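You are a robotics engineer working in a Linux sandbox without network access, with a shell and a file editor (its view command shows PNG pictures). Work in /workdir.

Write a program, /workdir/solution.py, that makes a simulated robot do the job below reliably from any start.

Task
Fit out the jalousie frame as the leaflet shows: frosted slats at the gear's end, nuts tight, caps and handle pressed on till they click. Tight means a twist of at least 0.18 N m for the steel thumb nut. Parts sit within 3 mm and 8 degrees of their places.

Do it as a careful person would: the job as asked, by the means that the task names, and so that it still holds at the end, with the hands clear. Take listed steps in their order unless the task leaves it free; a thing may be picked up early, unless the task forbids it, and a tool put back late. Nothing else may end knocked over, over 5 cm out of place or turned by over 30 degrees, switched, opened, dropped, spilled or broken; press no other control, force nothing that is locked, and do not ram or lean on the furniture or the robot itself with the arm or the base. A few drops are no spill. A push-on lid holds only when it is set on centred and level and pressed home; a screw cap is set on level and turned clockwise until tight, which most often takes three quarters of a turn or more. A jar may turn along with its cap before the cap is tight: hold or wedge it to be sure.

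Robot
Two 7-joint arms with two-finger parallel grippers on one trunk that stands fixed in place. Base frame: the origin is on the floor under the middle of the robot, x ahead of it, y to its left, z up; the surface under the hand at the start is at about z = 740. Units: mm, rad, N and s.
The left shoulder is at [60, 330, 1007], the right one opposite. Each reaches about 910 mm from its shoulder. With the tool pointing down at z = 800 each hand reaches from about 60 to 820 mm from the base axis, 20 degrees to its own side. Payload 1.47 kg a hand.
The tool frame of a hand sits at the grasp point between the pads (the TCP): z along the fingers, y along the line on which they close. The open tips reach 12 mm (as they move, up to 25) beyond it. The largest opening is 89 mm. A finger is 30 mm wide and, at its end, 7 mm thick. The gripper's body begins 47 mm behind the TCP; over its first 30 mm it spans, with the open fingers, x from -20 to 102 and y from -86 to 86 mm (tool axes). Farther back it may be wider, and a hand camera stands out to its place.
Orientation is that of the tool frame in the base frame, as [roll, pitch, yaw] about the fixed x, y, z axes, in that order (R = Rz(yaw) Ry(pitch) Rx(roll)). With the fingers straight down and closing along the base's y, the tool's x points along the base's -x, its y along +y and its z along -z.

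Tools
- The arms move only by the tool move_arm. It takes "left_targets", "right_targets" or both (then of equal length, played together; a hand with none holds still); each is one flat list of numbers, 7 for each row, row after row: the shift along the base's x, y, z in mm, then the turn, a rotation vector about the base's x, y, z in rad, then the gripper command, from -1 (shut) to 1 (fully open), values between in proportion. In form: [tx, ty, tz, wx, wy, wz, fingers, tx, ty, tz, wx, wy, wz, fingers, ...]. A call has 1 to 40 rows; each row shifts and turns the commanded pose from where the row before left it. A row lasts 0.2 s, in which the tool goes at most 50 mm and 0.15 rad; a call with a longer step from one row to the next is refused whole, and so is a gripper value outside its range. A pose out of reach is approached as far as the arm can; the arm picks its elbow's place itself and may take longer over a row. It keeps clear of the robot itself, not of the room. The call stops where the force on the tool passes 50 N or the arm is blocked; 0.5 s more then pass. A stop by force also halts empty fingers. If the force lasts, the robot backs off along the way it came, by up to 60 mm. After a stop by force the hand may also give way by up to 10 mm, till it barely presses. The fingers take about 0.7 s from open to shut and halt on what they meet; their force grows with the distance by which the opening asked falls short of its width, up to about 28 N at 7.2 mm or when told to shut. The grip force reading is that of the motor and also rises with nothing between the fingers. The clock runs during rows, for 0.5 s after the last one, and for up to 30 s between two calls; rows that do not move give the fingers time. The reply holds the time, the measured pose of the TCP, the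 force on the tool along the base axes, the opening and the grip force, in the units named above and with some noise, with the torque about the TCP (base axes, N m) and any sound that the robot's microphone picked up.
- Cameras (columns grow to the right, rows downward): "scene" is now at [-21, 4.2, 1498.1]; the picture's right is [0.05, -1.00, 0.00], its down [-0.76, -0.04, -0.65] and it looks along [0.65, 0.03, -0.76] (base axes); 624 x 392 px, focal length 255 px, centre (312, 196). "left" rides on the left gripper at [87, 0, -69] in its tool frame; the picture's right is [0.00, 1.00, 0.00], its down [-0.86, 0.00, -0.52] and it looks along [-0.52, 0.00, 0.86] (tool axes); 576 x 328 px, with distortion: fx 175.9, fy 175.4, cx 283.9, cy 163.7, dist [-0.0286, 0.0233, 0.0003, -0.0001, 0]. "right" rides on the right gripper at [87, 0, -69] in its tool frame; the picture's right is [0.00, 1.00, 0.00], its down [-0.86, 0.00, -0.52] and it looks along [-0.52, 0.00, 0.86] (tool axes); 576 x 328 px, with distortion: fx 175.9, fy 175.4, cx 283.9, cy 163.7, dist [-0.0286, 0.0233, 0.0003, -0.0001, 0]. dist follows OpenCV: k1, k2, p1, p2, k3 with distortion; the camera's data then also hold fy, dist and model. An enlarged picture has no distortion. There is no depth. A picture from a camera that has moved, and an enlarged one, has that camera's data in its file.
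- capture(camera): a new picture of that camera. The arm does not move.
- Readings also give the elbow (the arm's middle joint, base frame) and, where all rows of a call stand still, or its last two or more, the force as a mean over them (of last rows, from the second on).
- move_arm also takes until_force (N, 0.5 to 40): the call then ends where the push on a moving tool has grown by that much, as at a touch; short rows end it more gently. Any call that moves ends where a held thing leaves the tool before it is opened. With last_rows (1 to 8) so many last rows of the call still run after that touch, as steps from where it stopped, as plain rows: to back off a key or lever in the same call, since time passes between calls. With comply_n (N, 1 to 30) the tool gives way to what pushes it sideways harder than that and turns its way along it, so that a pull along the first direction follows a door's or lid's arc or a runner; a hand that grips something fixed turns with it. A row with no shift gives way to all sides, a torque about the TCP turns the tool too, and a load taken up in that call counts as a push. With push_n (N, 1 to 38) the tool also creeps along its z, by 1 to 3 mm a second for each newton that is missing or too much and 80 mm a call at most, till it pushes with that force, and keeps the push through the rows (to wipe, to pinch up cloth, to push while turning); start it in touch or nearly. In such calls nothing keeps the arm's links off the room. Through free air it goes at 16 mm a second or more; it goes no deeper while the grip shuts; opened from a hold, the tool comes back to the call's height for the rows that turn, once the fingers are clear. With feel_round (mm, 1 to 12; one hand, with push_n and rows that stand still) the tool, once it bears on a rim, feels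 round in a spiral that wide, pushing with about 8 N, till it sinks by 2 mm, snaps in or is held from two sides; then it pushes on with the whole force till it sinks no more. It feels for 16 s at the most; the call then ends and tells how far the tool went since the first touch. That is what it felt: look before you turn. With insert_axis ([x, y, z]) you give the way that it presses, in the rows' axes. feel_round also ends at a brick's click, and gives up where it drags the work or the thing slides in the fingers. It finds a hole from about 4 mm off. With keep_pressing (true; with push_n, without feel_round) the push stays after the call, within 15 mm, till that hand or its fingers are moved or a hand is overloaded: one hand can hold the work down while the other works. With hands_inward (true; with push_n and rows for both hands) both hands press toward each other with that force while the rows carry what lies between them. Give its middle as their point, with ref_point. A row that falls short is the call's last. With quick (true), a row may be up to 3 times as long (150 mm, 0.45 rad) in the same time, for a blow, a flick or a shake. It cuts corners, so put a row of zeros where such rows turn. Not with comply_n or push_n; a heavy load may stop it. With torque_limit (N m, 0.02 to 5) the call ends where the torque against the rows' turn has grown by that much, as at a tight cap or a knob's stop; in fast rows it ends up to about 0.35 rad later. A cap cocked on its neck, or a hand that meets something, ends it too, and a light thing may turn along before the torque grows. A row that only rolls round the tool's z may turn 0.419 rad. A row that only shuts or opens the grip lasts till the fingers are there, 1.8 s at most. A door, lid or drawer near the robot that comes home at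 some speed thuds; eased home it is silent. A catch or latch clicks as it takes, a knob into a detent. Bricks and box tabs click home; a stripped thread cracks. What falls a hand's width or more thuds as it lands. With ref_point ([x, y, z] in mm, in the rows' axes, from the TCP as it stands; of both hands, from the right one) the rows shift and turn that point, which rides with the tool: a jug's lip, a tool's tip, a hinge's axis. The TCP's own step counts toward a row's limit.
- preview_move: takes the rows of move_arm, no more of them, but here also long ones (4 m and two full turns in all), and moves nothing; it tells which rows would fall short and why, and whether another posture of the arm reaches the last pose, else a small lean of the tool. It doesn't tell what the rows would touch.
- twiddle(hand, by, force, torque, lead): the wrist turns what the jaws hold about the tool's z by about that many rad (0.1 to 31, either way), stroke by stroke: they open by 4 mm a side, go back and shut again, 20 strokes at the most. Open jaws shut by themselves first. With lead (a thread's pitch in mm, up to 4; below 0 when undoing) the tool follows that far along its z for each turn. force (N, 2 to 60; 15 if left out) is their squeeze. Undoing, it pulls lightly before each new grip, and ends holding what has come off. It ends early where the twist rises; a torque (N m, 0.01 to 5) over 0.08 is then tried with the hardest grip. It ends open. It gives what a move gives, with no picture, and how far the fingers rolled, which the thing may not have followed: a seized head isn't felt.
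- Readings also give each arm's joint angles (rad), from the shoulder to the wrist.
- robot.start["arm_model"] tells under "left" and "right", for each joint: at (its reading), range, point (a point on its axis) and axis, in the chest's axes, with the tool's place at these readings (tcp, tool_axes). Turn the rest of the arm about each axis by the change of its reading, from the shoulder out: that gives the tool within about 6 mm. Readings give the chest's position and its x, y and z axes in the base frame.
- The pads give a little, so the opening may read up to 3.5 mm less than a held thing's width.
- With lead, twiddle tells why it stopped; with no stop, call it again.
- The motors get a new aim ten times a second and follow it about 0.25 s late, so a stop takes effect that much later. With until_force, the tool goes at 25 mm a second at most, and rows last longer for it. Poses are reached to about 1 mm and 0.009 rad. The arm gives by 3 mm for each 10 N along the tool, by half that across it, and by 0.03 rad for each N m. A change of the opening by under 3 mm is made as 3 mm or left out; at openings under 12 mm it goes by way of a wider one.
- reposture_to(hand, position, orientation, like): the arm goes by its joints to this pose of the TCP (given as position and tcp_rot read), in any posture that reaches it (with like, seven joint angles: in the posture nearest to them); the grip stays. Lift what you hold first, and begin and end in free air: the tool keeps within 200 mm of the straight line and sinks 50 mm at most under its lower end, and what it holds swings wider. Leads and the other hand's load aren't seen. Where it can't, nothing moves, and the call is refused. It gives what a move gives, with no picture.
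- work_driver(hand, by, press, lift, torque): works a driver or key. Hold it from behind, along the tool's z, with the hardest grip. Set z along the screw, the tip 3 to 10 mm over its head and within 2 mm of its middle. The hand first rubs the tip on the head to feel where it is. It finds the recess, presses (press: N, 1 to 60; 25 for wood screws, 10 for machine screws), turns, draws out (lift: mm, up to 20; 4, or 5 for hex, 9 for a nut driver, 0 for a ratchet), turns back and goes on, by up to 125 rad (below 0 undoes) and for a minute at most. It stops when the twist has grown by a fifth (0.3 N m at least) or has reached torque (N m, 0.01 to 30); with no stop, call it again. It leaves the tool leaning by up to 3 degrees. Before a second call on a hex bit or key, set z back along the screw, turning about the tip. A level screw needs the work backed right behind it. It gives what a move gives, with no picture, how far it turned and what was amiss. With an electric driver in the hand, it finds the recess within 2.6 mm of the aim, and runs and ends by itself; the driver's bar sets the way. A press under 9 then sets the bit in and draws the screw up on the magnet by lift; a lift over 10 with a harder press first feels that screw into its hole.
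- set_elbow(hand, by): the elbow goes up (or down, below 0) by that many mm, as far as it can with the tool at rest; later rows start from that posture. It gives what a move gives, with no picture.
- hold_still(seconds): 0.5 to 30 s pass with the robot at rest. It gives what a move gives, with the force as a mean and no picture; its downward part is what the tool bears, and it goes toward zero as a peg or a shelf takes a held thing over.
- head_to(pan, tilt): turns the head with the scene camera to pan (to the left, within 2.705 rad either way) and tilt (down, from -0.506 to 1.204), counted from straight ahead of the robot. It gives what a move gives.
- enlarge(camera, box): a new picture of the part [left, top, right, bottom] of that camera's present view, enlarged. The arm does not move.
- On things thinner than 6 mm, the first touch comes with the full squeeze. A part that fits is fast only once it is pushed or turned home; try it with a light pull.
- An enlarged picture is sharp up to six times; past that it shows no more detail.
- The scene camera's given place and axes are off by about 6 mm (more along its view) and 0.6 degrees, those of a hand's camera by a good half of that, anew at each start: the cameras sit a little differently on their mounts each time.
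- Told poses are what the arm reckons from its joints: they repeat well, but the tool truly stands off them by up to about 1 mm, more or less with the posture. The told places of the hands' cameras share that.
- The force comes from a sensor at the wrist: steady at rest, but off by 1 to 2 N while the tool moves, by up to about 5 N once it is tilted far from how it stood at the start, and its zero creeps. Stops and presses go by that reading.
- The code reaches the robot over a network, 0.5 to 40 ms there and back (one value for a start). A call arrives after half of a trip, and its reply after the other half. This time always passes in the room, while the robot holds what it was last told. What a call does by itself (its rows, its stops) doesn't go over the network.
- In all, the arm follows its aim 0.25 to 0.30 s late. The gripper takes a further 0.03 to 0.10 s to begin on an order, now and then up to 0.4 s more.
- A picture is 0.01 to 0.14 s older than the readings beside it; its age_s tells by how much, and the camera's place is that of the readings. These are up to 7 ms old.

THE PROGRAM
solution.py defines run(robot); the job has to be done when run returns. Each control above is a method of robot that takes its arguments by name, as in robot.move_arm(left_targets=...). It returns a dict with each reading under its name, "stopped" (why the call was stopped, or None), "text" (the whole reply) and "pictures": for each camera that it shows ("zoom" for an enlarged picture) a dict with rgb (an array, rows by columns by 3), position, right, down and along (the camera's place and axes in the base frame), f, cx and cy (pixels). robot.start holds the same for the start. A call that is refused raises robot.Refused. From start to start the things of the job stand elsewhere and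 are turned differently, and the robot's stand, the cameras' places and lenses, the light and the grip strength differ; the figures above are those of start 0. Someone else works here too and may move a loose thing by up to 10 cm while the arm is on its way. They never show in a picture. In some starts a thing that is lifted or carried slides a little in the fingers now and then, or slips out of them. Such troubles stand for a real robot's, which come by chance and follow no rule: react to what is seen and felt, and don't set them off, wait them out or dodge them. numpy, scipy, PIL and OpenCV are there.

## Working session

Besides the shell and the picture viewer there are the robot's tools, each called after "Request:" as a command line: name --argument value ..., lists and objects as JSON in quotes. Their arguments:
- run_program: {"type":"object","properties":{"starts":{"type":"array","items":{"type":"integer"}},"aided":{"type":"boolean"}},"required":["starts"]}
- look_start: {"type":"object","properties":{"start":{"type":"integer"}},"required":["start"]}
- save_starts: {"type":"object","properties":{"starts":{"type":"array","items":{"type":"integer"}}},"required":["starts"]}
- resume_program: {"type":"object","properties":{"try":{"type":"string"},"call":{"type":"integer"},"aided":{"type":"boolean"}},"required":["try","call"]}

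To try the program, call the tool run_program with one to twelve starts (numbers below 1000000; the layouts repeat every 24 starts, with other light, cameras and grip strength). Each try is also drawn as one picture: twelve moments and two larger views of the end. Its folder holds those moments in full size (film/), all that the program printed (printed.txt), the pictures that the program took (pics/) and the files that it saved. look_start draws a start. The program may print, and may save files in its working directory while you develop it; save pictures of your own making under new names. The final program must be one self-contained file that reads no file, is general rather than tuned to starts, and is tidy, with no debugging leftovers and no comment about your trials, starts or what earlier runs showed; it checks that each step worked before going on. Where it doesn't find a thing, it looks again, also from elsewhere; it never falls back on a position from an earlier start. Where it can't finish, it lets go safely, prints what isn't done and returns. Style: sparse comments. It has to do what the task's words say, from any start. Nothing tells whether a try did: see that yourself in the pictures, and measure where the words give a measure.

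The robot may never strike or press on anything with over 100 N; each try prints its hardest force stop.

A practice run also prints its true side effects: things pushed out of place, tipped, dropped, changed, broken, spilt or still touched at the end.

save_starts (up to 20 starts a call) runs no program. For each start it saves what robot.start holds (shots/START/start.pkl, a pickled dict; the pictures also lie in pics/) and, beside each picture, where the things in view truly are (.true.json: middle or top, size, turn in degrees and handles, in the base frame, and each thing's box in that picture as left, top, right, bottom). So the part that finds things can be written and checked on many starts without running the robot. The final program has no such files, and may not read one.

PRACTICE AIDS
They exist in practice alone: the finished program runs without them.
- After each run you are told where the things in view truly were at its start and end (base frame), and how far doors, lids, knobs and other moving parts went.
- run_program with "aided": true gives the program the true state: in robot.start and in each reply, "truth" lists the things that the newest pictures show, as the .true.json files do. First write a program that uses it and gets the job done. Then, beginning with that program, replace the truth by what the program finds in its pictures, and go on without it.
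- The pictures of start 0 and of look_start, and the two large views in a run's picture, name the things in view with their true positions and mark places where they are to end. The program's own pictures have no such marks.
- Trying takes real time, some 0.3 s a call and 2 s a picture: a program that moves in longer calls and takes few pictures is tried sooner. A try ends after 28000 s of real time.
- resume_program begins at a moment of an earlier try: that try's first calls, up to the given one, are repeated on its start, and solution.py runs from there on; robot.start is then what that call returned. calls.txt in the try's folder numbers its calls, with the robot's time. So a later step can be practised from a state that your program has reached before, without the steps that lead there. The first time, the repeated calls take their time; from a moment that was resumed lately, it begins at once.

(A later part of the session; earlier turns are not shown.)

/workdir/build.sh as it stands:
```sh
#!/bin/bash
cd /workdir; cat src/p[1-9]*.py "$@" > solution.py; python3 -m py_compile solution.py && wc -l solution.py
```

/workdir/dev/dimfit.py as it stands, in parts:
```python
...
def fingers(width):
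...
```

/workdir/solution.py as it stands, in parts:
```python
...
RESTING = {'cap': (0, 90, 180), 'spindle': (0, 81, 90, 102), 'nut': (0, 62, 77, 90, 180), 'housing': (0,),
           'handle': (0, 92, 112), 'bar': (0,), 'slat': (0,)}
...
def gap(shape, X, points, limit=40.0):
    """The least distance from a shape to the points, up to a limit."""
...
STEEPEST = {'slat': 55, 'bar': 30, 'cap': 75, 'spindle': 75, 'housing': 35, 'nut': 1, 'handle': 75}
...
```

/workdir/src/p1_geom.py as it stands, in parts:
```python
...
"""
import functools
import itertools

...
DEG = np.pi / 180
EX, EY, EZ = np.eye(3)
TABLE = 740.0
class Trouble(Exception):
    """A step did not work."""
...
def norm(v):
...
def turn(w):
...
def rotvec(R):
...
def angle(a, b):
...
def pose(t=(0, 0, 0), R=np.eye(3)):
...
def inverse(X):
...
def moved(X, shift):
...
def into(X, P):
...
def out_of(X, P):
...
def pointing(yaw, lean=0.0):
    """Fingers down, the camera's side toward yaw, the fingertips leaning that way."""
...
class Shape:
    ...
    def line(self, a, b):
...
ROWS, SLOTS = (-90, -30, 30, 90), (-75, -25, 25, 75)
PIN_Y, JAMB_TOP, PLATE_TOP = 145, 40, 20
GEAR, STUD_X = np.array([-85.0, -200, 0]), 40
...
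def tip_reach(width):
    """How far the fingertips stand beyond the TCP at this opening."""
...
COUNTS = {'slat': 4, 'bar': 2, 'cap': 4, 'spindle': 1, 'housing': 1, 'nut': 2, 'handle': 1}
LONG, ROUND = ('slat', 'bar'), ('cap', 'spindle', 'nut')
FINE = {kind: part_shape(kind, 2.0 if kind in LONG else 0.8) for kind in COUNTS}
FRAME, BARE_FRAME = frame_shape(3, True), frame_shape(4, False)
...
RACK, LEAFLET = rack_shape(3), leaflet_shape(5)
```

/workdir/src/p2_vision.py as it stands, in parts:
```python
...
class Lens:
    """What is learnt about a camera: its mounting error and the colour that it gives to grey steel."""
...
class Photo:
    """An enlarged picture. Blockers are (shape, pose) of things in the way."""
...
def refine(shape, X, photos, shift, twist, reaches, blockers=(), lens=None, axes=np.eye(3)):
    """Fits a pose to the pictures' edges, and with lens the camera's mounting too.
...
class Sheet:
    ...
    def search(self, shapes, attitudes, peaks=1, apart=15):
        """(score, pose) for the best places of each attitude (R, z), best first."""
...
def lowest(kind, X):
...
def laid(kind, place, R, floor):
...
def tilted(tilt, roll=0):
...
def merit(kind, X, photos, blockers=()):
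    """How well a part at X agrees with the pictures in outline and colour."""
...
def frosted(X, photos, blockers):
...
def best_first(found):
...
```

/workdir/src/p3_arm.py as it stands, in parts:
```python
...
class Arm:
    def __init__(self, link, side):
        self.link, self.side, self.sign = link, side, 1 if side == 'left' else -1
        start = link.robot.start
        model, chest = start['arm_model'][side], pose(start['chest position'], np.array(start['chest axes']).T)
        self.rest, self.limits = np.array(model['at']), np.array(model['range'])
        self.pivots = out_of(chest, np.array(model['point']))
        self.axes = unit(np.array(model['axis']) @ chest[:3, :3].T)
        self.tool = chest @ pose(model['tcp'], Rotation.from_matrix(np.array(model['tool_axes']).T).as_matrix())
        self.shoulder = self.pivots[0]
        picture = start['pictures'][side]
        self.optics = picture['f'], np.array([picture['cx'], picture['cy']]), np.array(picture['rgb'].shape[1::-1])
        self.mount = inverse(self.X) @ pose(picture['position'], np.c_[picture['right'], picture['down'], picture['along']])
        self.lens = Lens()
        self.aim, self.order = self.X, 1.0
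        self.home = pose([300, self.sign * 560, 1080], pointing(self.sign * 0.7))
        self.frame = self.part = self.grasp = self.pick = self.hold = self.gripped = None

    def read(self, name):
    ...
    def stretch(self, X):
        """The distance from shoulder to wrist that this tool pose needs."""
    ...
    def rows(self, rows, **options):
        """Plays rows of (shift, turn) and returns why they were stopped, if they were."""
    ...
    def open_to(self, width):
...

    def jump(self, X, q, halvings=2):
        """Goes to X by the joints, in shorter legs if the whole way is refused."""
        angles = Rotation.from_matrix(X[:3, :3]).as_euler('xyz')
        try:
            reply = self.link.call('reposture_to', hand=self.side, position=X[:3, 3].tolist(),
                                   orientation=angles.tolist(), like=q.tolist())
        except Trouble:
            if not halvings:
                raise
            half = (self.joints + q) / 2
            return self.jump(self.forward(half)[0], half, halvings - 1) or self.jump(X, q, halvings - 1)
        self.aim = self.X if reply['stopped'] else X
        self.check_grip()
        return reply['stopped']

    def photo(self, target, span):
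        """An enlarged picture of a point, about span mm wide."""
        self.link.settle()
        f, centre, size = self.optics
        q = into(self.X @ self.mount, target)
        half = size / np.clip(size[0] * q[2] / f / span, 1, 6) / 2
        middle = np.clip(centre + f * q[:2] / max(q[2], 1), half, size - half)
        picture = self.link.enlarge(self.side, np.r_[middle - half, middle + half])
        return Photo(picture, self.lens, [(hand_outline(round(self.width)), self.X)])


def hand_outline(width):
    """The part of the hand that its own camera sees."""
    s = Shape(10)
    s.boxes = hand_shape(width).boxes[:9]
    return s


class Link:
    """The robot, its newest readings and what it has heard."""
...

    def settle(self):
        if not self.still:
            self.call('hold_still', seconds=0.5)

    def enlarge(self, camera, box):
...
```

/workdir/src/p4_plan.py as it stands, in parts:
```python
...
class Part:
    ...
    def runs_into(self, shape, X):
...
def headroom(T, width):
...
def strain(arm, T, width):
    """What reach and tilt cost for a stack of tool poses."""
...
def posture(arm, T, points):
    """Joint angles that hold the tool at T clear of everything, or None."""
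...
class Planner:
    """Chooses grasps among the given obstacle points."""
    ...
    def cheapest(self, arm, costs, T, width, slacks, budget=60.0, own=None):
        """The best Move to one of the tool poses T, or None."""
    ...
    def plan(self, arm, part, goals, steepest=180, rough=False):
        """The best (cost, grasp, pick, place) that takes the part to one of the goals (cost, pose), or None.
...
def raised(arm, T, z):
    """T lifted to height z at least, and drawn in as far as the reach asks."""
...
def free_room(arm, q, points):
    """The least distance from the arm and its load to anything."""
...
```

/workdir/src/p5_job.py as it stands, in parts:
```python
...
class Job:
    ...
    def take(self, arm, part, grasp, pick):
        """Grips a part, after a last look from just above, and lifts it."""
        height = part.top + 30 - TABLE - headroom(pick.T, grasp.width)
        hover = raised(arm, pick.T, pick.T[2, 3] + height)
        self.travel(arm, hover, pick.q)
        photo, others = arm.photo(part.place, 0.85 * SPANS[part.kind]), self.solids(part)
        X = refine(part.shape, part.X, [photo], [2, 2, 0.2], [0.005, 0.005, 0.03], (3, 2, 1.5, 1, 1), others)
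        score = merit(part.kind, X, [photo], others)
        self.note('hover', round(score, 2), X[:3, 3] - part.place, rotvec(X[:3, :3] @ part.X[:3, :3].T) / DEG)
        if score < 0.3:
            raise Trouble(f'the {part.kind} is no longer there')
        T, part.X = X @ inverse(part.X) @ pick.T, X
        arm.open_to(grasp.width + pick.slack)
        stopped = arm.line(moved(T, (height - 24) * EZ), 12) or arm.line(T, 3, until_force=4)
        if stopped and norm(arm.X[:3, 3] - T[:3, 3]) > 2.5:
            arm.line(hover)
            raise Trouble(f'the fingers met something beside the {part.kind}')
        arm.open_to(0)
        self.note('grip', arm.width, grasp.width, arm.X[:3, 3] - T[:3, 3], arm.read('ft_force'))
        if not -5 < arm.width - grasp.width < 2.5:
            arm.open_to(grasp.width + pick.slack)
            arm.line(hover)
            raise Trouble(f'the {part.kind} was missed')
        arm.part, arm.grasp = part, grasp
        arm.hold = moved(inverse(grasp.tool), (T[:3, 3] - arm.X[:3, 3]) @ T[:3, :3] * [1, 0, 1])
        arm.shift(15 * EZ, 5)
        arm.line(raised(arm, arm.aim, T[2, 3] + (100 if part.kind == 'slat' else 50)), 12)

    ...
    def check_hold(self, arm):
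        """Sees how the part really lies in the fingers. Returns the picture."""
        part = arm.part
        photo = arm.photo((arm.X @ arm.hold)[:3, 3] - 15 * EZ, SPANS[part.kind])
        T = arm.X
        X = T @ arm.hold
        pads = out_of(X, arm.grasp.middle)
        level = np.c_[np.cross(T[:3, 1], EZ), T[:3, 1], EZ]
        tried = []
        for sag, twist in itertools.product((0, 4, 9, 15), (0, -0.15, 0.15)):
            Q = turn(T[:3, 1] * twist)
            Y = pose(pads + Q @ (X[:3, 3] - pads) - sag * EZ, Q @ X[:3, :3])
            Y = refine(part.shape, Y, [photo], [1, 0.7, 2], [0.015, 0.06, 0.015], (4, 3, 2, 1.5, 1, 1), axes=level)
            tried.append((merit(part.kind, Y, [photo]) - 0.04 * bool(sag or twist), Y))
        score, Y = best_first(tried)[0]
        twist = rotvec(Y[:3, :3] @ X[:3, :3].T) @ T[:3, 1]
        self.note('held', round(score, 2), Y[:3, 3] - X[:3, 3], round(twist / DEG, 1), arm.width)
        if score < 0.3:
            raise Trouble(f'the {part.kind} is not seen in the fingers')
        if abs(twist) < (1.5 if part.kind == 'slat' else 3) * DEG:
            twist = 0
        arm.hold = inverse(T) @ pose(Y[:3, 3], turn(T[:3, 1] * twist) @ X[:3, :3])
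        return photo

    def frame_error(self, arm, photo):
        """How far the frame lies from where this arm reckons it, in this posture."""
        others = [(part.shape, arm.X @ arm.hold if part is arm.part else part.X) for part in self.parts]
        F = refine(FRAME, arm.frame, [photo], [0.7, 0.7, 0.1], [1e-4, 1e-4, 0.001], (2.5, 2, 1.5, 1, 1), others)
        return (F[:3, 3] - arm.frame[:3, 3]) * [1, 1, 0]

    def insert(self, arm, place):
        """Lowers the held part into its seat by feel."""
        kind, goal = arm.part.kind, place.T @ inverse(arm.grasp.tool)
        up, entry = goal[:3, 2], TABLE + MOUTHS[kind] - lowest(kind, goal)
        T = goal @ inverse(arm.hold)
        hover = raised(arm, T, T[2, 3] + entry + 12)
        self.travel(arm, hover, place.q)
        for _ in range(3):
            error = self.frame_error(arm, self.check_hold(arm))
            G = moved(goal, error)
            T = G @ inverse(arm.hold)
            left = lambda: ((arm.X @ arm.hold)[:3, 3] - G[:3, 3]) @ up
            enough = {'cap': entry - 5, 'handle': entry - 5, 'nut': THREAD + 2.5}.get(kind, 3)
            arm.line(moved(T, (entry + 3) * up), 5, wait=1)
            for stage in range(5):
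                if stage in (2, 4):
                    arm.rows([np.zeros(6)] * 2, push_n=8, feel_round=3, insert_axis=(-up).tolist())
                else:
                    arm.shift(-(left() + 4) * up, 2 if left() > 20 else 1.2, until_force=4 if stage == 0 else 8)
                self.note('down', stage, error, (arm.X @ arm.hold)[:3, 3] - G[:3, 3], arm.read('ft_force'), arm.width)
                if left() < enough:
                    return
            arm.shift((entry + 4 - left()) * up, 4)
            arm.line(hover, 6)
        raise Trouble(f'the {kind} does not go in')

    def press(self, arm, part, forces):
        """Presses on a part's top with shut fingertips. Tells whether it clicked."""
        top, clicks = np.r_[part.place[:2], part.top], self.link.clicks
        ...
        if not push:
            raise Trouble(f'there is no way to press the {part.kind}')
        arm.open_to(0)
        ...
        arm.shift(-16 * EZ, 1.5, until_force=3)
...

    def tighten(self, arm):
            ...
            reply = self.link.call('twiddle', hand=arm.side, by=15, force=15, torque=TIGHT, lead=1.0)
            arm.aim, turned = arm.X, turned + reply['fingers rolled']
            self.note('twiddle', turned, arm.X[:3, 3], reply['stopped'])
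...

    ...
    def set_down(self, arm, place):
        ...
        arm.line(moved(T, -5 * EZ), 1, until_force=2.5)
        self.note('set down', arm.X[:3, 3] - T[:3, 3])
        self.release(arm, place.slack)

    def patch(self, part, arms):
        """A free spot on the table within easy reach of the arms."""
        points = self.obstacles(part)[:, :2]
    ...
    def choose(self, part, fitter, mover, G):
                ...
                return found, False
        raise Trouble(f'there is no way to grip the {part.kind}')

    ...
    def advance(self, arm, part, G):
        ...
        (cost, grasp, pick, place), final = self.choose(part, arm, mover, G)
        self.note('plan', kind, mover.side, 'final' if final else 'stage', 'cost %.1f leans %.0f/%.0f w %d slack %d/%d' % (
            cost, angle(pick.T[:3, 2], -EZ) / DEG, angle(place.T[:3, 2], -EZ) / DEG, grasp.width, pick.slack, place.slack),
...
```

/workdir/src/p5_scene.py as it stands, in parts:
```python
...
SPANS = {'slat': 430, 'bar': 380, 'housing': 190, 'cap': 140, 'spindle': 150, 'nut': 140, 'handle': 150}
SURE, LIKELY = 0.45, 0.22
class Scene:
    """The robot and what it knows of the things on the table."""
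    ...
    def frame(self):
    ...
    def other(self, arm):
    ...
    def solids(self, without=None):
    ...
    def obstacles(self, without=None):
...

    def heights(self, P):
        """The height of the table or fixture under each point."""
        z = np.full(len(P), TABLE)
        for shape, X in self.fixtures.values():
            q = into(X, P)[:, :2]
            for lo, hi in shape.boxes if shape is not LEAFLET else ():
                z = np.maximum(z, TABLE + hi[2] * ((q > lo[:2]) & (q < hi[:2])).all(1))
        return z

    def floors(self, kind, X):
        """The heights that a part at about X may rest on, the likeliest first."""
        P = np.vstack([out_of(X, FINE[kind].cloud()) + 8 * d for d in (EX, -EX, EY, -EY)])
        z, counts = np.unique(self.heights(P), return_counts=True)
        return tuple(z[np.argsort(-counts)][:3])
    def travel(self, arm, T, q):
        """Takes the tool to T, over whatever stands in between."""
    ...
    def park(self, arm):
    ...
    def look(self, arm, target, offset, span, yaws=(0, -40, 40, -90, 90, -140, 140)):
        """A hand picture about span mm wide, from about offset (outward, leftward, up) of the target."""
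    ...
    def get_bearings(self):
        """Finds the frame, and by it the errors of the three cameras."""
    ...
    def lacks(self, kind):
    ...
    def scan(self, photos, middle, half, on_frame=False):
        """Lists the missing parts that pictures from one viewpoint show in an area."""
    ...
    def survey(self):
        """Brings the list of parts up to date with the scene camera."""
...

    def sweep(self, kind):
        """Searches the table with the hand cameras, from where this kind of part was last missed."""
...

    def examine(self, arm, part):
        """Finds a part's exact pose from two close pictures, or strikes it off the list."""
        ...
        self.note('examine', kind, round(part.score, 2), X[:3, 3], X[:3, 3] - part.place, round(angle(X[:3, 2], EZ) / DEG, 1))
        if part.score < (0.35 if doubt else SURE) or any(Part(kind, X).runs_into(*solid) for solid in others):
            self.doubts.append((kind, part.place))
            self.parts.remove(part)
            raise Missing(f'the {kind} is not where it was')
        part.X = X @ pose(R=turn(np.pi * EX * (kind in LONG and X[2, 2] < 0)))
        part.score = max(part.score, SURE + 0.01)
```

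```bash
cd /workdir && mv src/p5_job.py old/p5_job_ctx3.py && python3 - <<'E'
p='src/p1_geom.py'; s=open(p).read()
s=s.replace("import functools\n","import contextlib\nimport functools\n")
open(p,'w').write(s)

p='src/p3_arm.py'; s=open(p).read()
s=s.replace('''        picture = start['pictures'][side]
        self.optics = picture['f'], np.array([picture['cx'], picture['cy']]), np.array(picture['rgb'].shape[1::-1])
        self.mount = inverse(self.X) @ pose(picture['position'], np.c_[picture['right'], picture['down'], picture['along']])
        self.lens = Lens()
''','''        camera, self.optics = camera_of(start['pictures'][side])
        self.mount, self.lens = inverse(self.X) @ camera, Lens()
''')
i=s.index("        self.link.settle()\n        f, centre"); j=s.index("        return Photo(picture, self.lens, [(hand_outline")
s=s[:i]+"        picture = self.link.enlarge(self.side, self.optics, into(self.X @ self.mount, target), span)\n"+s[j:]
i=s.index("    def settle(self):")
s=s[:i]+'''    def enlarge(self, camera, optics, q, span):
        """A picture about span mm wide round the point q, which is given in the camera's axes."""
        f, centre, size = optics
        half = size / np.clip(size[0] * q[2] / f / span, 1, 6) / 2
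        middle = np.clip(centre + f * q[:2] / max(q[2], 1), half, size - half)
        if not self.still:
            self.call('hold_still', seconds=0.5)
        box = [int(round(x)) for x in np.r_[middle - half, middle + half]]
        return self.call('enlarge', camera=camera, box=box)['pictures']['zoom']
'''
s=s.replace('''def hand_outline(width):''','''def camera_of(picture):
    """A camera's pose, and its focal length, centre and size."""
    return (pose(picture['position'], np.c_[picture['right'], picture['down'], picture['along']]),
            (picture['f'], np.array([picture['cx'], picture['cy']]), np.array(picture['rgb'].shape[1::-1])))


def hand_outline(width):''')
s=s.replace('''    def jump(self, X, q, halvings=2):''','''    def bear_down(self, force, lowest_z):
        """Touches down and pushes ever harder until it clicks, giving way to what pushes sideways."""
        clicks, zero = self.link.clicks, self.force
        self.shift((lowest_z - self.aim[2, 3]) * EZ, 1.5, until_force=3)
        for _ in range(20):
            load = self.force - zero
            self.link.note('   push', self.X[:3, 3] - self.aim[:3, 3], self.X[2, 3] - lowest_z, load, self.read('ft_torque'))
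            if self.link.clicks > clicks or load[2] > force - 1 or self.X[2, 3] < lowest_z + 1:
                break
            step = np.r_[0.12 * load[:2], -0.22 * min(6, force - load[2]), 0, 0, 0]
            if self.rows([step] + [np.zeros(6)] * 3):
                break
        self.rows([np.r_[self.X[:3, 3] - self.aim[:3, 3], 0, 0, 0] / 3] * 3)
        return self.link.clicks > clicks

    def jump(self, X, q, halvings=2):''')
open(p,'w').write(s)

p='src/p5_scene.py'; s=open(p).read()
i=s.index("    def heights(self, P):"); j=s.index("    def floors(self")
s=s[:i]+'''    def heights(self, P):
        """The height of what stands firm under each point."""
        z = np.full(len(P), TABLE)
        for shape, X in list(self.fixtures.values()) + [(part.shape, part.X) for part in self.parts if part.fitted]:
            q = into(X, P)[:, :2]
            for lo, hi in shape.boxes if shape is not LEAFLET else ():
                z = np.maximum(z, (X[2, 3] + hi[2]) * ((q > lo[:2]) & (q < hi[:2])).all(1))
        return z

'''+s[j:]
s=s.replace("z, counts = np.unique(self.heights(P), return_counts=True)","z, counts = np.unique(self.heights(P).round(1), return_counts=True)")
i=s.index("    def sweep(self, kind):"); j=s.index("    def examine(self")
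s=s[:i]+'''    def search(self):
        """Surveys the table. For what is still missing, the hand cameras sweep it."""
        self.survey()
        spots = [out_of(self.frame, np.array([x, y, 0])) for x in (-280, -40, 200) for y in (-480, -160, 160, 480)]
        last = self.doubts[-1][1] if self.doubts else self.frame[:3, 3]
        for spot in sorted(spots, key=lambda spot: norm(spot - last)):
            if any(map(self.lacks, COUNTS)):
                with contextlib.suppress(Trouble):
                    photo = self.look(self.left if spot[1] > 0 else self.right, spot, (-20, 0, 380), 620)
                    self.scan([photo], spot, 230, on_frame=True)

'''+s[j:]
s=s.replace('''        if part.score < (0.35 if doubt else SURE) or any(Part(kind, X).runs_into(*solid) for solid in others):
            self.doubts.append((kind, part.place))
            self.parts.remove(part)
            raise Missing(f'the {kind} is not where it was')
''','''        if (part.score < (0.35 if doubt else SURE) or any(Part(kind, X).runs_into(*solid) for solid in others)
                or kind == 'slat' and frosted(X, photos, others) != part.frosted):
            self.doubts.append((kind, part.place))
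            self.parts = [p for p in self.parts if p is not part and (p.fitted or not p.kind == kind == 'slat')]
            raise Trouble(f'the {kind} is not where it was')
''')
open(p,'w').write(s)
E
cat > src/p6_job.py <<'E'


# The job

# Heights over the table: of a part's middle when it is home, and of the top of what takes it.
SEATS = {'slat': 51.3, 'bar': 44.5, 'cap': 58, 'spindle': 36, 'housing': 33.5, 'nut': 41.3, 'handle': 65}
MOUTHS = {'slat': 72, 'bar': 62, 'cap': 62, 'spindle': 20, 'housing': 64, 'nut': 40, 'handle': 64}
LYING = {'cap': 90, 'nut': 76, 'spindle': 90, 'handle': 112}
CLICKING = ('cap', 'handle')
THREAD, TIGHT, PRESS = 6.0, 0.3, 44


class Job(Scene):
    def __init__(self, robot):
        super().__init__(robot)
        self.rack_pulled = False

    def take(self, arm, part, grasp, pick):
        """Grips a part, after a last look from just above."""
        height = part.top + 30 - TABLE - headroom(pick.T, grasp.width)
        hover = raised(arm, pick.T, pick.T[2, 3] + height)
        self.travel(arm, hover, pick.q)
        photo, others = arm.photo(part.place, 0.85 * SPANS[part.kind]), self.solids(part)
        X = refine(part.shape, part.X, [photo], [2, 2, 0.2], [0.005, 0.005, 0.03], (3, 2, 1.5, 1, 1), others)
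        score = merit(part.kind, X, [photo], others)
        self.note('hover', round(score, 2), X[:3, 3] - part.place, rotvec(X[:3, :3] @ part.X[:3, :3].T) / DEG)
        if score < (0.3 if part.misses else 0.62 * part.score):
            raise Trouble(f'the {part.kind} has moved')
        T, part.X = X @ inverse(part.X) @ pick.T, X
        arm.open_to(grasp.width + pick.slack)
        stopped = arm.line(moved(T, (height - 24) * EZ), 12) or arm.line(T, 3, until_force=4)
        if not stopped or norm(arm.X[:3, 3] - T[:3, 3]) < 2.5:
            arm.open_to(0)
            self.note('grip', arm.width, grasp.width, arm.X[:3, 3] - T[:3, 3], arm.force)
            if -5 < arm.width - grasp.width < min(1 + grasp.width / 15, 3) and arm.width > 2.5:
                arm.part, arm.grasp, arm.pick, arm.gripped = part, grasp, pick, min(arm.width, grasp.width)
                arm.hold = moved(inverse(grasp.tool), (T[:3, 3] - arm.X[:3, 3]) @ T[:3, :3] * [1, 0, 1])
                pick.T = arm.X
                return
            arm.open_to(grasp.width + pick.slack)
        arm.line(hover, 10)
        raise Trouble(f'the {part.kind} was missed')

    def lift(self, arm):
        arm.part.fast, arm.part.turned = False, 0
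        stopped = arm.shift(15 * EZ, 5) or arm.line(raised(arm, arm.aim, arm.aim[2, 3] + 60), 12)
        if stopped:
            raise Trouble(stopped)

    def release(self, arm, slack):
        arm.part.X, arm.part = arm.X @ arm.hold, None
        arm.open_to(arm.grasp.width + slack)
        arm.shift(-22 * arm.aim[:3, 2], 8)
        arm.line(raised(arm, arm.aim, arm.aim[2, 3] + 38), 15)

    def check_hold(self, arm):
        """Sees how the part really lies in the fingers. Returns the picture."""
        part = arm.part
        photo = arm.photo((arm.X @ arm.hold)[:3, 3] - 15 * EZ, SPANS[part.kind])
        T = arm.X
        X = T @ arm.hold
        pads = out_of(X, arm.grasp.middle)
        level = np.c_[np.cross(T[:3, 1], EZ), T[:3, 1], EZ]
        slides = list(itertools.product((0,), (0, 4, 9, 15, 21), (0, -0.15, 0.15)))
        tried = []
        for along, sag, twist in slides + [(along, 0, 0) for along in (-8, -4, 4, 8)]:
            Q = turn(T[:3, 1] * twist)
            Y = pose(pads + Q @ (X[:3, 3] - pads) + level @ [along, 0, -sag], Q @ X[:3, :3])
            Y = refine(part.shape, Y, [photo], [1, 0.7, 2], [0.015, 0.06, 0.015], (4, 3, 2, 1.5, 1, 1), axes=level)
            tried.append((merit(part.kind, Y, [photo]) - 0.04 * bool(along or sag or twist), Y))
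        score, Y = best_first(tried)[0]
        twist = rotvec(Y[:3, :3] @ X[:3, :3].T) @ T[:3, 1]
        self.note('held', round(score, 2), Y[:3, 3] - X[:3, 3], round(twist / DEG, 1), arm.width)
        if abs(twist) < (1.5 if part.kind == 'slat' else 3) * DEG:
            twist = 0
        if score > 0.3:
            arm.hold = inverse(T) @ pose(Y[:3, 3], turn(T[:3, 1] * twist) @ X[:3, :3])
        return photo

    def frame_error(self, arm, photo):
        """How far the frame lies from where this arm reckons it, in this posture."""
        others = [(part.shape, arm.X @ arm.hold if part is arm.part else part.X) for part in self.parts]
        F = refine(FRAME, arm.frame, [photo], [0.7, 0.7, 0.1], [1e-4, 1e-4, 0.001], (2.5, 2, 1.5, 1, 1), others)
        return (F[:3, 3] - arm.frame[:3, 3]) * [1, 1, 0]

    def insert(self, arm, place):
        """Lowers the held part into its seat by feel."""
        kind, goal = arm.part.kind, place.T @ inverse(arm.grasp.tool)
        up, entry = goal[:3, 2], TABLE + MOUTHS[kind] - lowest(kind, goal)
        hover = raised(arm, place.T, place.T[2, 3] + entry + 22)
        self.travel(arm, hover, place.q)
        for _ in range(3):
            error = self.frame_error(arm, self.check_hold(arm))
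            G = moved(goal, error)
            T = G @ inverse(arm.hold)
            left = lambda: ((arm.X @ arm.hold)[:3, 3] - G[:3, 3]) @ up
            enough = entry - 5 if kind in CLICKING else THREAD + 2.5 if kind == 'nut' else 3
            arm.line(moved(T, (entry + 3) * up), 5, wait=1)
            for stage in range(5):
                if stage in (2, 4):
                    arm.rows([np.zeros(6)] * 2, push_n=8, feel_round=3, insert_axis=(-up).tolist())
                else:
                    arm.shift(-(left() + 4) * up, 2 if left() > 20 else 1.2, until_force=4 if stage == 0 else 8)
                self.note('down', stage, error, (arm.X @ arm.hold)[:3, 3] - G[:3, 3], arm.force, arm.width)
                if left() < enough:
                    return
            arm.shift((entry + 4 - left()) * up, 4)
            arm.line(hover, 6)
        raise Trouble(f'the {kind} does not go in')

    def tighten(self, arm):
        """Runs the held nut down. One that binds early is cocked, and is undone again."""
        nut = arm.part
        for _ in range(4):
            reply = self.link.call('twiddle', hand=arm.side, by=15, force=15, torque=TIGHT, lead=1.0)
            nut.turned += reply['fingers rolled']
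            self.note('twiddle', nut.turned, arm.X[:3, 3], reply['stopped'])
            if reply['stopped']:
                break
        if 'torque' in (reply['stopped'] or ''):
            nut.fast = (arm.X @ arm.hold)[2, 3] < TABLE + SEATS['nut'] + THREAD / 2 + 1
            if not nut.fast:
                self.link.call('twiddle', hand=arm.side, by=-min(nut.turned + 4, 31), force=30, lead=-1.0)
        arm.aim = arm.X

    def press(self, arm, part, shunned):
        """Presses on a part's top with shut fingertips, not in a pose that has failed. Returns the pose."""
        top = np.r_[part.place[:2], part.top]
        leans = [(pointing(yaw * DEG, lean * DEG), min(lean * 1.3, 13))
                 for yaw in range(0, 360, 15) for lean in range(0, 56, 5)]
        T = np.array([pose(top - R @ [-side, 0, tip_reach(0)], R) for R, side in leans])
        costs = 3 * strain(arm, T, 0) + sum(5 * (T[:, :3, 0] @ U[:3, 0] > 0.8) for U in shunned)
        push = Planner(self.obstacles(part)).cheapest(arm, costs, T, 0, (2,))
        if not push:
            raise Trouble(f'there is no way to press the {part.kind}')
        arm.open_to(0)
        self.travel(arm, raised(arm, push.T, push.T[2, 3] + 32), push.q)
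        arm.line(moved(push.T, 8 * EZ), 12, wait=3)
        self.note('press', push.T[:3, 2], push.T[:3, 0], arm.stretch(push.T))
        part.fast = arm.bear_down(PRESS, push.T[2, 3] - 9)
        arm.line(moved(push.T, 12 * EZ), 5)
        arm.line(raised(arm, arm.aim, arm.aim[2, 3] + 40), 20)
        arm.open_to(50)
        return push.T

    def inspect(self, arm, part, G):
        """Sees where a part is that should be at G."""
        if norm(arm.X[:3, 3] - G[:3, 3]) < 170:
            photo, others = arm.photo(G[:3, 3], SPANS[part.kind]), self.solids(part)
            error, play = self.frame_error(arm, photo), [0.15, 0.15 + (part.kind == 'slat'), 2]
            fits = [refine(part.shape, moved(G, error + rise * EZ), [photo], play, [0.01, 0.01, 0.03], (2, 1.5, 1, 1),
                           others) for rise in (0, 3, 6, 10)]
            score, X = best_first([(merit(part.kind, X, [photo], others), moved(X, -error)) for X in fits])[0]
            self.note('check', round(score, 2), X[:3, 3] - G[:3, 3], rotvec(X[:3, :3] @ G[:3, :3].T) / DEG)
            if score > SURE and abs(X[2, 3] - G[2, 3]) < (4 if part.kind in CLICKING and not part.fast else 2.2):
                part.X = X
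                return
        self.examine(arm, part)

    def secure(self, arm, part, G):
        """Checks a part at its seat and presses it on if it is to click. Tells whether it is home."""
        pressed = []
        while True:
            self.inspect(arm, part, G)
            aside, rise, twist = part.off(G)
            if aside > 2.9 or rise > 7 or twist > 6 * DEG:
                return False
            if part.kind not in CLICKING or part.fast or len(pressed) == 3:
                return rise < 2.8 and (part.fast or part.kind not in CLICKING + ('nut',))
            pressed.append(self.press(arm, part, pressed))

    def set_down(self, arm, place):
        goal = place.T @ inverse(arm.grasp.tool)
        self.travel(arm, raised(arm, place.T, place.T[2, 3] + 40), place.q)
        self.check_hold(arm)
        T = goal @ inverse(arm.hold)
        arm.line(moved(T, 6 * EZ), 10, wait=1)
        arm.line(moved(T, -5 * EZ), 1, until_force=2.5)
        self.note('set down', arm.X[:3, 3] - T[:3, 3])
        self.release(arm, place.slack)

    def patch(self, part, arms):
        """A free spot on the table within easy reach of the arms."""
        points, room = self.obstacles(part)[:, :2], 150 if part.kind == 'bar' else 100
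        spots = [out_of(self.frame, np.array([x, y, 0]))[:2]
                 for x in range(-300, 0, 20) for y in range(-560, 400, 20) if x < -180 or abs(y) > 200]
        effort = lambda p: max(abs(norm(p - arm.shoulder[:2]) - 520) + abs(p[1] - arm.shoulder[1]) / 4 for arm in arms)
        return max(spots, key=lambda p: min(norm(points - p).min(), room) - effort(p) / 5)

    def rests(self, planner, part, mover, fitter, goals):
        """Lists of goals (cost, pose) on the table from which the fitter can go on, the best list first."""
        kind, patch = part.kind, self.patch(part, (mover, fitter))

        def around(tilt, roll=0):
            span = 360 if tilt % 180 else 1 if kind in ROUND else 180
            return [(0, laid(kind, patch, turn(yaw * DEG * EZ) @ tilted(tilt, roll), TABLE)) for yaw in range(0, span, 30)]

        def onward(poses, goals, steepest):
            plans = [(planner.plan(fitter, Part(kind, X), goals, steepest), X) for _, X in poses]
            return [(found[0], X) for found, X in plans if found]

        if goals and kind != 'slat':
            if kind != 'spindle' or part.tilt < 0.3:
                yield around(0) if kind in ROUND else onward(around(0), goals, STEEPEST[kind])
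            if kind == 'nut':
                yield onward(around(LYING[kind]), around(0), 180)
            elif kind in LYING:
                yield onward(around(LYING[kind]), goals, STEEPEST[kind])
        if kind != 'slat' and (not goals or norm(patch - part.place[:2]) > 60):
            yield around(*min(RESTING[kind], key=lambda rest: abs(rest[0] * DEG - part.tilt)))

    def choose(self, part, fitter, mover, goals):
        """A plan that takes the part to a goal, or else nearer to that, and whether it does the first."""
        planner = Planner(self.obstacles(part))
        found = goals and mover is fitter and planner.plan(fitter, part, goals, STEEPEST[part.kind])
        if found:
            return found, True
        for rests in filter(None, self.rests(planner, part, mover, fitter, goals)):
            found = planner.plan(mover, part, rests) or planner.plan(mover, part, rests, rough=True)
            if found:
                return found, False
        return None, False

    def pull_rack(self, arm, slats):
        """Draws the rack a little nearer by its nearest slat."""
        slat = min(slats, key=lambda part: norm(part.place - arm.shoulder))
        self.examine(arm, slat)
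        found = Planner(self.obstacles(slat)).plan(arm, slat, [(0, slat.X)], 20)
        if self.rack_pulled or not found:
            raise Trouble('a slat is out of reach')
        self.take(arm, slat, *found[1:3])
        self.rack_pulled, before = True, arm.X[:3, 3]
        arm.shift(38 * slat.X[:3, 0] * np.sign(into(slat.X, arm.shoulder)[0]), 2, until_force=25)
        shift = (arm.X[:3, 3] - before) * [0.9, 0.9, 0]
        self.note('pulled', shift, arm.force)
        self.fixtures['rack'] = RACK, moved(self.fixtures['rack'][1], shift)
        for part in slats:
            part.X = moved(part.X, shift)
        self.release(arm, found[2].slack)

    def advance(self, arm, part, goals):
        """Takes a part to its seat, or else lays it ready for that. With no goals it is only cleared away."""
        near = norm((part.place - arm.shoulder)[:2]) < 740 or part.place[1] * arm.sign > 0
        kind, mover = part.kind, arm if near else self.other(arm)
        self.examine(mover, part)
        found, final = self.choose(part, arm, mover, goals)
        if not found:
            return self.make_room(mover, part, goals)
        cost, grasp, pick, place = found
        self.note('plan', kind, mover.side, 'final' if final else 'stage', 'cost %.1f leans %.0f/%.0f w %d slack %d/%d' % (cost, angle(pick.T[:3, 2], -EZ) / DEG, angle(place.T[:3, 2], -EZ) / DEG, grasp.width, pick.slack, place.slack), into(grasp.tool, grasp.middle), grasp.middle, place.T[:3, 3], place.T[:3, 2])
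        self.take(mover, part, grasp, pick)
        if not final:
            self.lift(mover)
            return self.set_down(mover, place)
        aside, rise, _ = part.off(goals[0][1])
        # A light pull tells whether a part on its seat has already taken hold.
        if aside < 3 and kind in CLICKING + ('nut',) and not part.fast and arm.shift(4 * EZ, 1, until_force=4):
            part.fast = kind in CLICKING
        else:
            self.lift(arm)
            clicks = self.link.clicks
            self.insert(arm, place)
            part.fast = kind in CLICKING and self.link.clicks > clicks
        if kind == 'nut':
            self.tighten(arm)
        self.release(arm, place.slack)

    def make_room(self, arm, part, goals):
        loose = [p for p in self.parts if not p.fitted and (p.kind == 'slat') == (part.kind == 'slat')]
        crowd = [p for p in loose if p is not part and gap(p.shape, p.X, part.points, 90) < 90]
        if part.kind == 'slat':
            self.pull_rack(arm, loose)
        elif crowd and goals:
            self.advance(arm, min(crowd, key=lambda p: gap(p.shape, p.X, part.points, 90)), None)
        else:
            raise Trouble(f'there is no way to grip the {part.kind}')

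    def recover(self):
        """Frees the hands after a mishap. What is still held goes back to where it was taken."""
        for arm in self.arms:
            arm.aim, arm.gripped, part = arm.X, 0, arm.part
            if part:
                if arm.width > 2.5 and free_room(arm, arm.joints, self.obstacles(part)) > 8:
                    with contextlib.suppress(Trouble):
                        self.travel(arm, raised(arm, arm.pick.T, arm.pick.T[2, 3] + 65), arm.pick.q)
                        arm.line(moved(arm.pick.T, 50 * EZ), 5)
                    arm.shift((TABLE - lowest(part.kind, arm.X @ arm.hold) - 3) * EZ, 2, until_force=4)
                lost = arm.width < 2.5
                self.release(arm, 8)
                if lost:
                    part.X = laid(part.kind, part.place, part.X[:3, :3], self.floors(part.kind, part.X)[0])

    def fetch(self, arm, kind, frosted):
        """The loose part to use next."""
        for _ in range(2):
            if self.lacks(kind):
                self.search()
            loose = [p for p in self.parts if p.kind == kind and p.frosted == frosted and not p.fitted]
            if loose:
                return min(loose, key=lambda p: norm(p.place - arm.shoulder) + 300 * p.tilt + 999 * (p.score < SURE))
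            self.doubts.clear()
            self.parts = [p for p in self.parts if p.fitted or p.kind != kind]
        raise Trouble(f'the {kind} is nowhere to be seen')

    def fit(self, arm, kind, x, y):
        G = arm.frame @ pose([x, y, SEATS[kind]], turn((kind == 'handle') * np.pi / 2 * EZ))
        goals, part = [(0, G)], None
        if kind == 'slat':
            # At the edge of reach a slat may go in leaning.
            mouth = moved(G, (TABLE + MOUTHS[kind] - 6 - G[2, 3]) * EZ)
            goals += [(3 + a, mouth @ pose(R=turn(-a * DEG * EY)) @ pose([0, 0, 27.5])) for a in (2, 4, 6, 8)]
        for _ in range(14):
            if part not in self.parts:
                part = self.fetch(arm, kind, kind == 'slat' and x < 0)
            strays = [p for p in self.parts if p is not part and not p.fitted and p.misses < 3 and (
                gap(FINE[kind], G, p.points) < 10 or (np.abs(into(self.frame, p.place)[:2]) < [140, 160]).all())]
            busy = (strays + [part])[0]
            try:
                if strays:
                    self.advance(self.right, busy, None)
                elif part.off(G)[0] < 15 and self.secure(arm, part, G):
                    part.X, part.fitted = G, True
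                    return
                else:
                    self.advance(arm, part, goals)
            except Trouble as trouble:
                print(f'Trying again: {trouble}.')
                busy.misses += 1
                self.recover()
                if busy.misses % 2 == 0 or busy not in self.parts:
                    self.search()
        raise Trouble(f'the {kind} could not be fitted')


def run(robot):
    job = Job(robot)
    left, right = job.arms
    steps = [(left, 'slat', x, 0) for x in ROWS]
    steps += [(arm, 'bar', 0, arm.sign * PIN_Y) for arm in (right, left)]
    steps += [(arm, 'cap', x, arm.sign * PIN_Y) for arm in (right, left) for x in (90, -90)]
    steps += [(right, kind, GEAR[0] + x, GEAR[1])
              for kind, x in (('spindle', 0), ('housing', 0), ('nut', STUD_X), ('nut', -STUD_X), ('handle', 0))]
    try:
        job.get_bearings()
        job.search()
        while steps:
            job.note('=====', steps[0][0].side, *steps[0][1:])
            job.fit(*steps[0])
            steps.pop(0)
        print('The jalousie is fitted out.')
    except Trouble as trouble:
        print(f'Stopped: {trouble}. Not done: {", ".join(step[1] for step in steps)}.')
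    with contextlib.suppress(Trouble):
        job.recover()
    for arm in job.arms:
        with contextlib.suppress(Trouble):
            job.park(arm)
E
cat > dev/h_log.py <<'E'


import time, builtins
np.set_printoptions(precision=2,suppress=True,linewidth=200)
LOG=open('log.txt','w')
def print(*a,**k):
    builtins.print(*a,file=LOG,flush=True); builtins.print(*a,**k)
def note(self,*a): builtins.print('[%6.1f %3d cpu %3.0f]'%(self.readings['t'],NCALL[0],time.process_time()),*a,file=LOG,flush=True)
Link.note=note
Scene.note=lambda self,*a: self.link.note(*a)
_call=Link.call
NCALL=[0]
def call(self,name,**a):
    try: r=_call(self,name,**a)
    except Trouble as e:
        self.note('    < REFUSED',e); raise
    NCALL[0]+=1
    if (r['stopped'] and 'as much as was asked' not in r['stopped']) or 'out of reach' in r['text'] or 'heard' in r['text']:
        self.note('    <',name,{k:v for k,v in a.items() if 'targets' not in k and k not in('like','position','orientation','insert_axis')},'|',' / '.join(l for l in r['text'].splitlines() if not l.startswith(('left_','right_','chest','head pan','left joints','right joints','t:')))[:500])
    return r
Link.call=call
E
./build.sh dev/h_log.py
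```

```text
1714 solution.py
```

```bash
cd /workdir && python3 - <<'E'
p='src/p6_job.py'; s=open(p).read()
s=s.replace("def fetch(self, arm, kind, frosted):\n        \"\"\"The loose part to use next.\"\"\"","def fetch(self, kind, frosted, G):\n        \"\"\"The loose part to use for the seat G.\"\"\"")
s=s.replace("key=lambda p: norm(p.place - arm.shoulder) + 300 * p.tilt","key=lambda p: norm(p.place - G[:3, 3]) + 300 * p.tilt")
s=s.replace("part = self.fetch(arm, kind, kind == 'slat' and x < 0)","part = self.fetch(kind, kind == 'slat' and x < 0, G)")
s=s.replace("arm.shift(4 * EZ, 1, until_force=4)","arm.shift(4 * EZ, 0.5, until_force=4)")
open(p,'w').write(s)
E
cat > dev/h_survey.py <<'E'

def run(robot):
    job=Job(robot); job.get_bearings(); job.search()
    job.note('end',*['\n      %s %.2f %s t%.0f %s' % (p.kind, p.score, p.place, p.tilt / DEG, 'F' * p.frosted) for p in job.parts])
E
./build.sh dev/h_log.py dev/h_survey.py
```

```text
1718 solution.py
```

Request:
run_program --starts '[0,16]'

```text
start 0: the program ran to its end; ended at 103 s after 52 calls; force stops 0; side effects: none; picture: runs/018_start0/film.png
truly, at the start (base frame, mm): frosted glass slat middle [623.0, 419.0, 789.0], turned -92.0 degrees; frosted glass slat middle [723.0, 416.0, 789.0], turned -92.0 degrees; green glass slat middle [573.0, 420.0, 789.0], turned -92.0 degrees; green glass slat middle [673.0, 418.0, 789.0], turned -92.0 degrees; link bar middle [625.0, -187.0, 760.0], turned -86.0 degrees; link bar middle [629.0, -239.0, 760.0], turned -86.0 degrees; worm spindle middle [726.0, -412.0, 768.0], turned -57.0 degrees; gear housing middle [794.0, -238.0, 758.0], turned -139.0 degrees; keeper cap middle [555.0, -296.0, 758.0], turned -86.0 degrees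; keeper cap middle [513.0, -299.0, 758.0], turned -86.0 degrees; keeper cap middle [651.0, -465.0, 749.0], turned 167.0 degrees; keeper cap middle [487.0, -453.0, 749.0], turned -136.0 degrees; steel thumb nut middle [598.0, -293.0, 765.0], turned -86.0 degrees; steel thumb nut middle [695.0, -326.0, 760.0], turned -20.0 degrees; tee handle middle [894.0, -311.0, 750.0], turned 169.0 degrees
truly, at the end (base frame, mm): frosted glass slat middle [623.0, 419.0, 789.0], turned -92.0 degrees; frosted glass slat middle [723.0, 416.0, 789.0], turned -92.0 degrees; green glass slat middle [573.0, 420.0, 789.0], turned -92.0 degrees; green glass slat middle [673.0, 418.0, 789.0], turned -92.0 degrees; link bar middle [625.0, -187.0, 760.0], turned -86.0 degrees; link bar middle [629.0, -239.0, 760.0], turned -86.0 degrees; worm spindle middle [726.0, -412.0, 768.0], turned -57.0 degrees; gear housing middle [794.0, -238.0, 758.0], turned -139.0 degrees; keeper cap middle [555.0, -296.0, 758.0], turned -86.0 degrees; keeper cap middle [513.0, -299.0, 758.0], turned -86.0 degrees; keeper cap middle [651.0, -465.0, 749.0], turned 167.0 degrees; keeper cap middle [487.0, -453.0, 749.0], turned -136.0 degrees; steel thumb nut middle [598.0, -293.0, 765.0], turned -86.0 degrees; steel thumb nut middle [695.0, -326.0, 760.0], turned -20.0 degrees; tee handle middle [894.0, -311.0, 750.0], turned 169.0 degrees; slat holder middle [648.0, 418.0, 761.0], turned -92.0 degrees

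start 16: the program ran to its end; ended at 116 s after 56 calls; force stops 0; side effects: none; picture: runs/018_start16/film.png
truly, at the start (base frame, mm): frosted glass slat middle [656.0, 400.0, 789.0], turned -59.0 degrees; frosted glass slat middle [741.0, 452.0, 789.0], turned -59.0 degrees; green glass slat middle [613.0, 374.0, 789.0], turned -59.0 degrees; green glass slat middle [698.0, 426.0, 789.0], turned -59.0 degrees; link bar middle [685.0, -217.0, 760.0], turned -90.0 degrees; link bar middle [685.0, -269.0, 760.0], turned -90.0 degrees; worm spindle middle [698.0, 20.0, 768.0], turned 142.0 degrees; gear housing middle [730.0, -141.0, 753.0], turned -73.0 degrees; keeper cap middle [602.0, -335.0, 758.0], turned 7.0 degrees; keeper cap middle [448.0, -269.0, 749.0], turned 151.0 degrees; keeper cap middle [608.0, -394.0, 758.0], turned 149.0 degrees; keeper cap middle [518.0, -380.0, 749.0], turned -151.0 degrees; steel thumb nut middle [650.0, -320.0, 765.0], turned -90.0 degrees; steel thumb nut middle [587.0, -441.0, 751.0], turned 68.0 degrees; tee handle middle [649.0, -496.0, 750.0], turned -170.0 degrees; fittings board middle [685.0, -295.0, 751.0], turned -90.0 degrees
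truly, at the end (base frame, mm): frosted glass slat middle [656.0, 400.0, 789.0], turned -59.0 degrees; frosted glass slat middle [741.0, 452.0, 789.0], turned -59.0 degrees; green glass slat middle [613.0, 374.0, 789.0], turned -59.0 degrees; green glass slat middle [698.0, 426.0, 789.0], turned -59.0 degrees; link bar middle [685.0, -217.0, 760.0], turned -90.0 degrees; link bar middle [685.0, -269.0, 760.0], turned -90.0 degrees; worm spindle middle [698.0, 20.0, 768.0], turned 142.0 degrees; gear housing middle [730.0, -141.0, 753.0], turned -73.0 degrees; keeper cap middle [602.0, -335.0, 758.0], turned 7.0 degrees; keeper cap middle [448.0, -269.0, 749.0], turned 151.0 degrees; keeper cap middle [608.0, -394.0, 758.0], turned 149.0 degrees; keeper cap middle [518.0, -380.0, 749.0], turned -151.0 degrees; steel thumb nut middle [650.0, -320.0, 765.0], turned -90.0 degrees; steel thumb nut middle [587.0, -441.0, 751.0], turned 68.0 degrees; tee handle middle [649.0, -496.0, 750.0], turned -170.0 degrees; slat holder middle [677.0, 413.0, 761.0], turned -59.0 degrees
```

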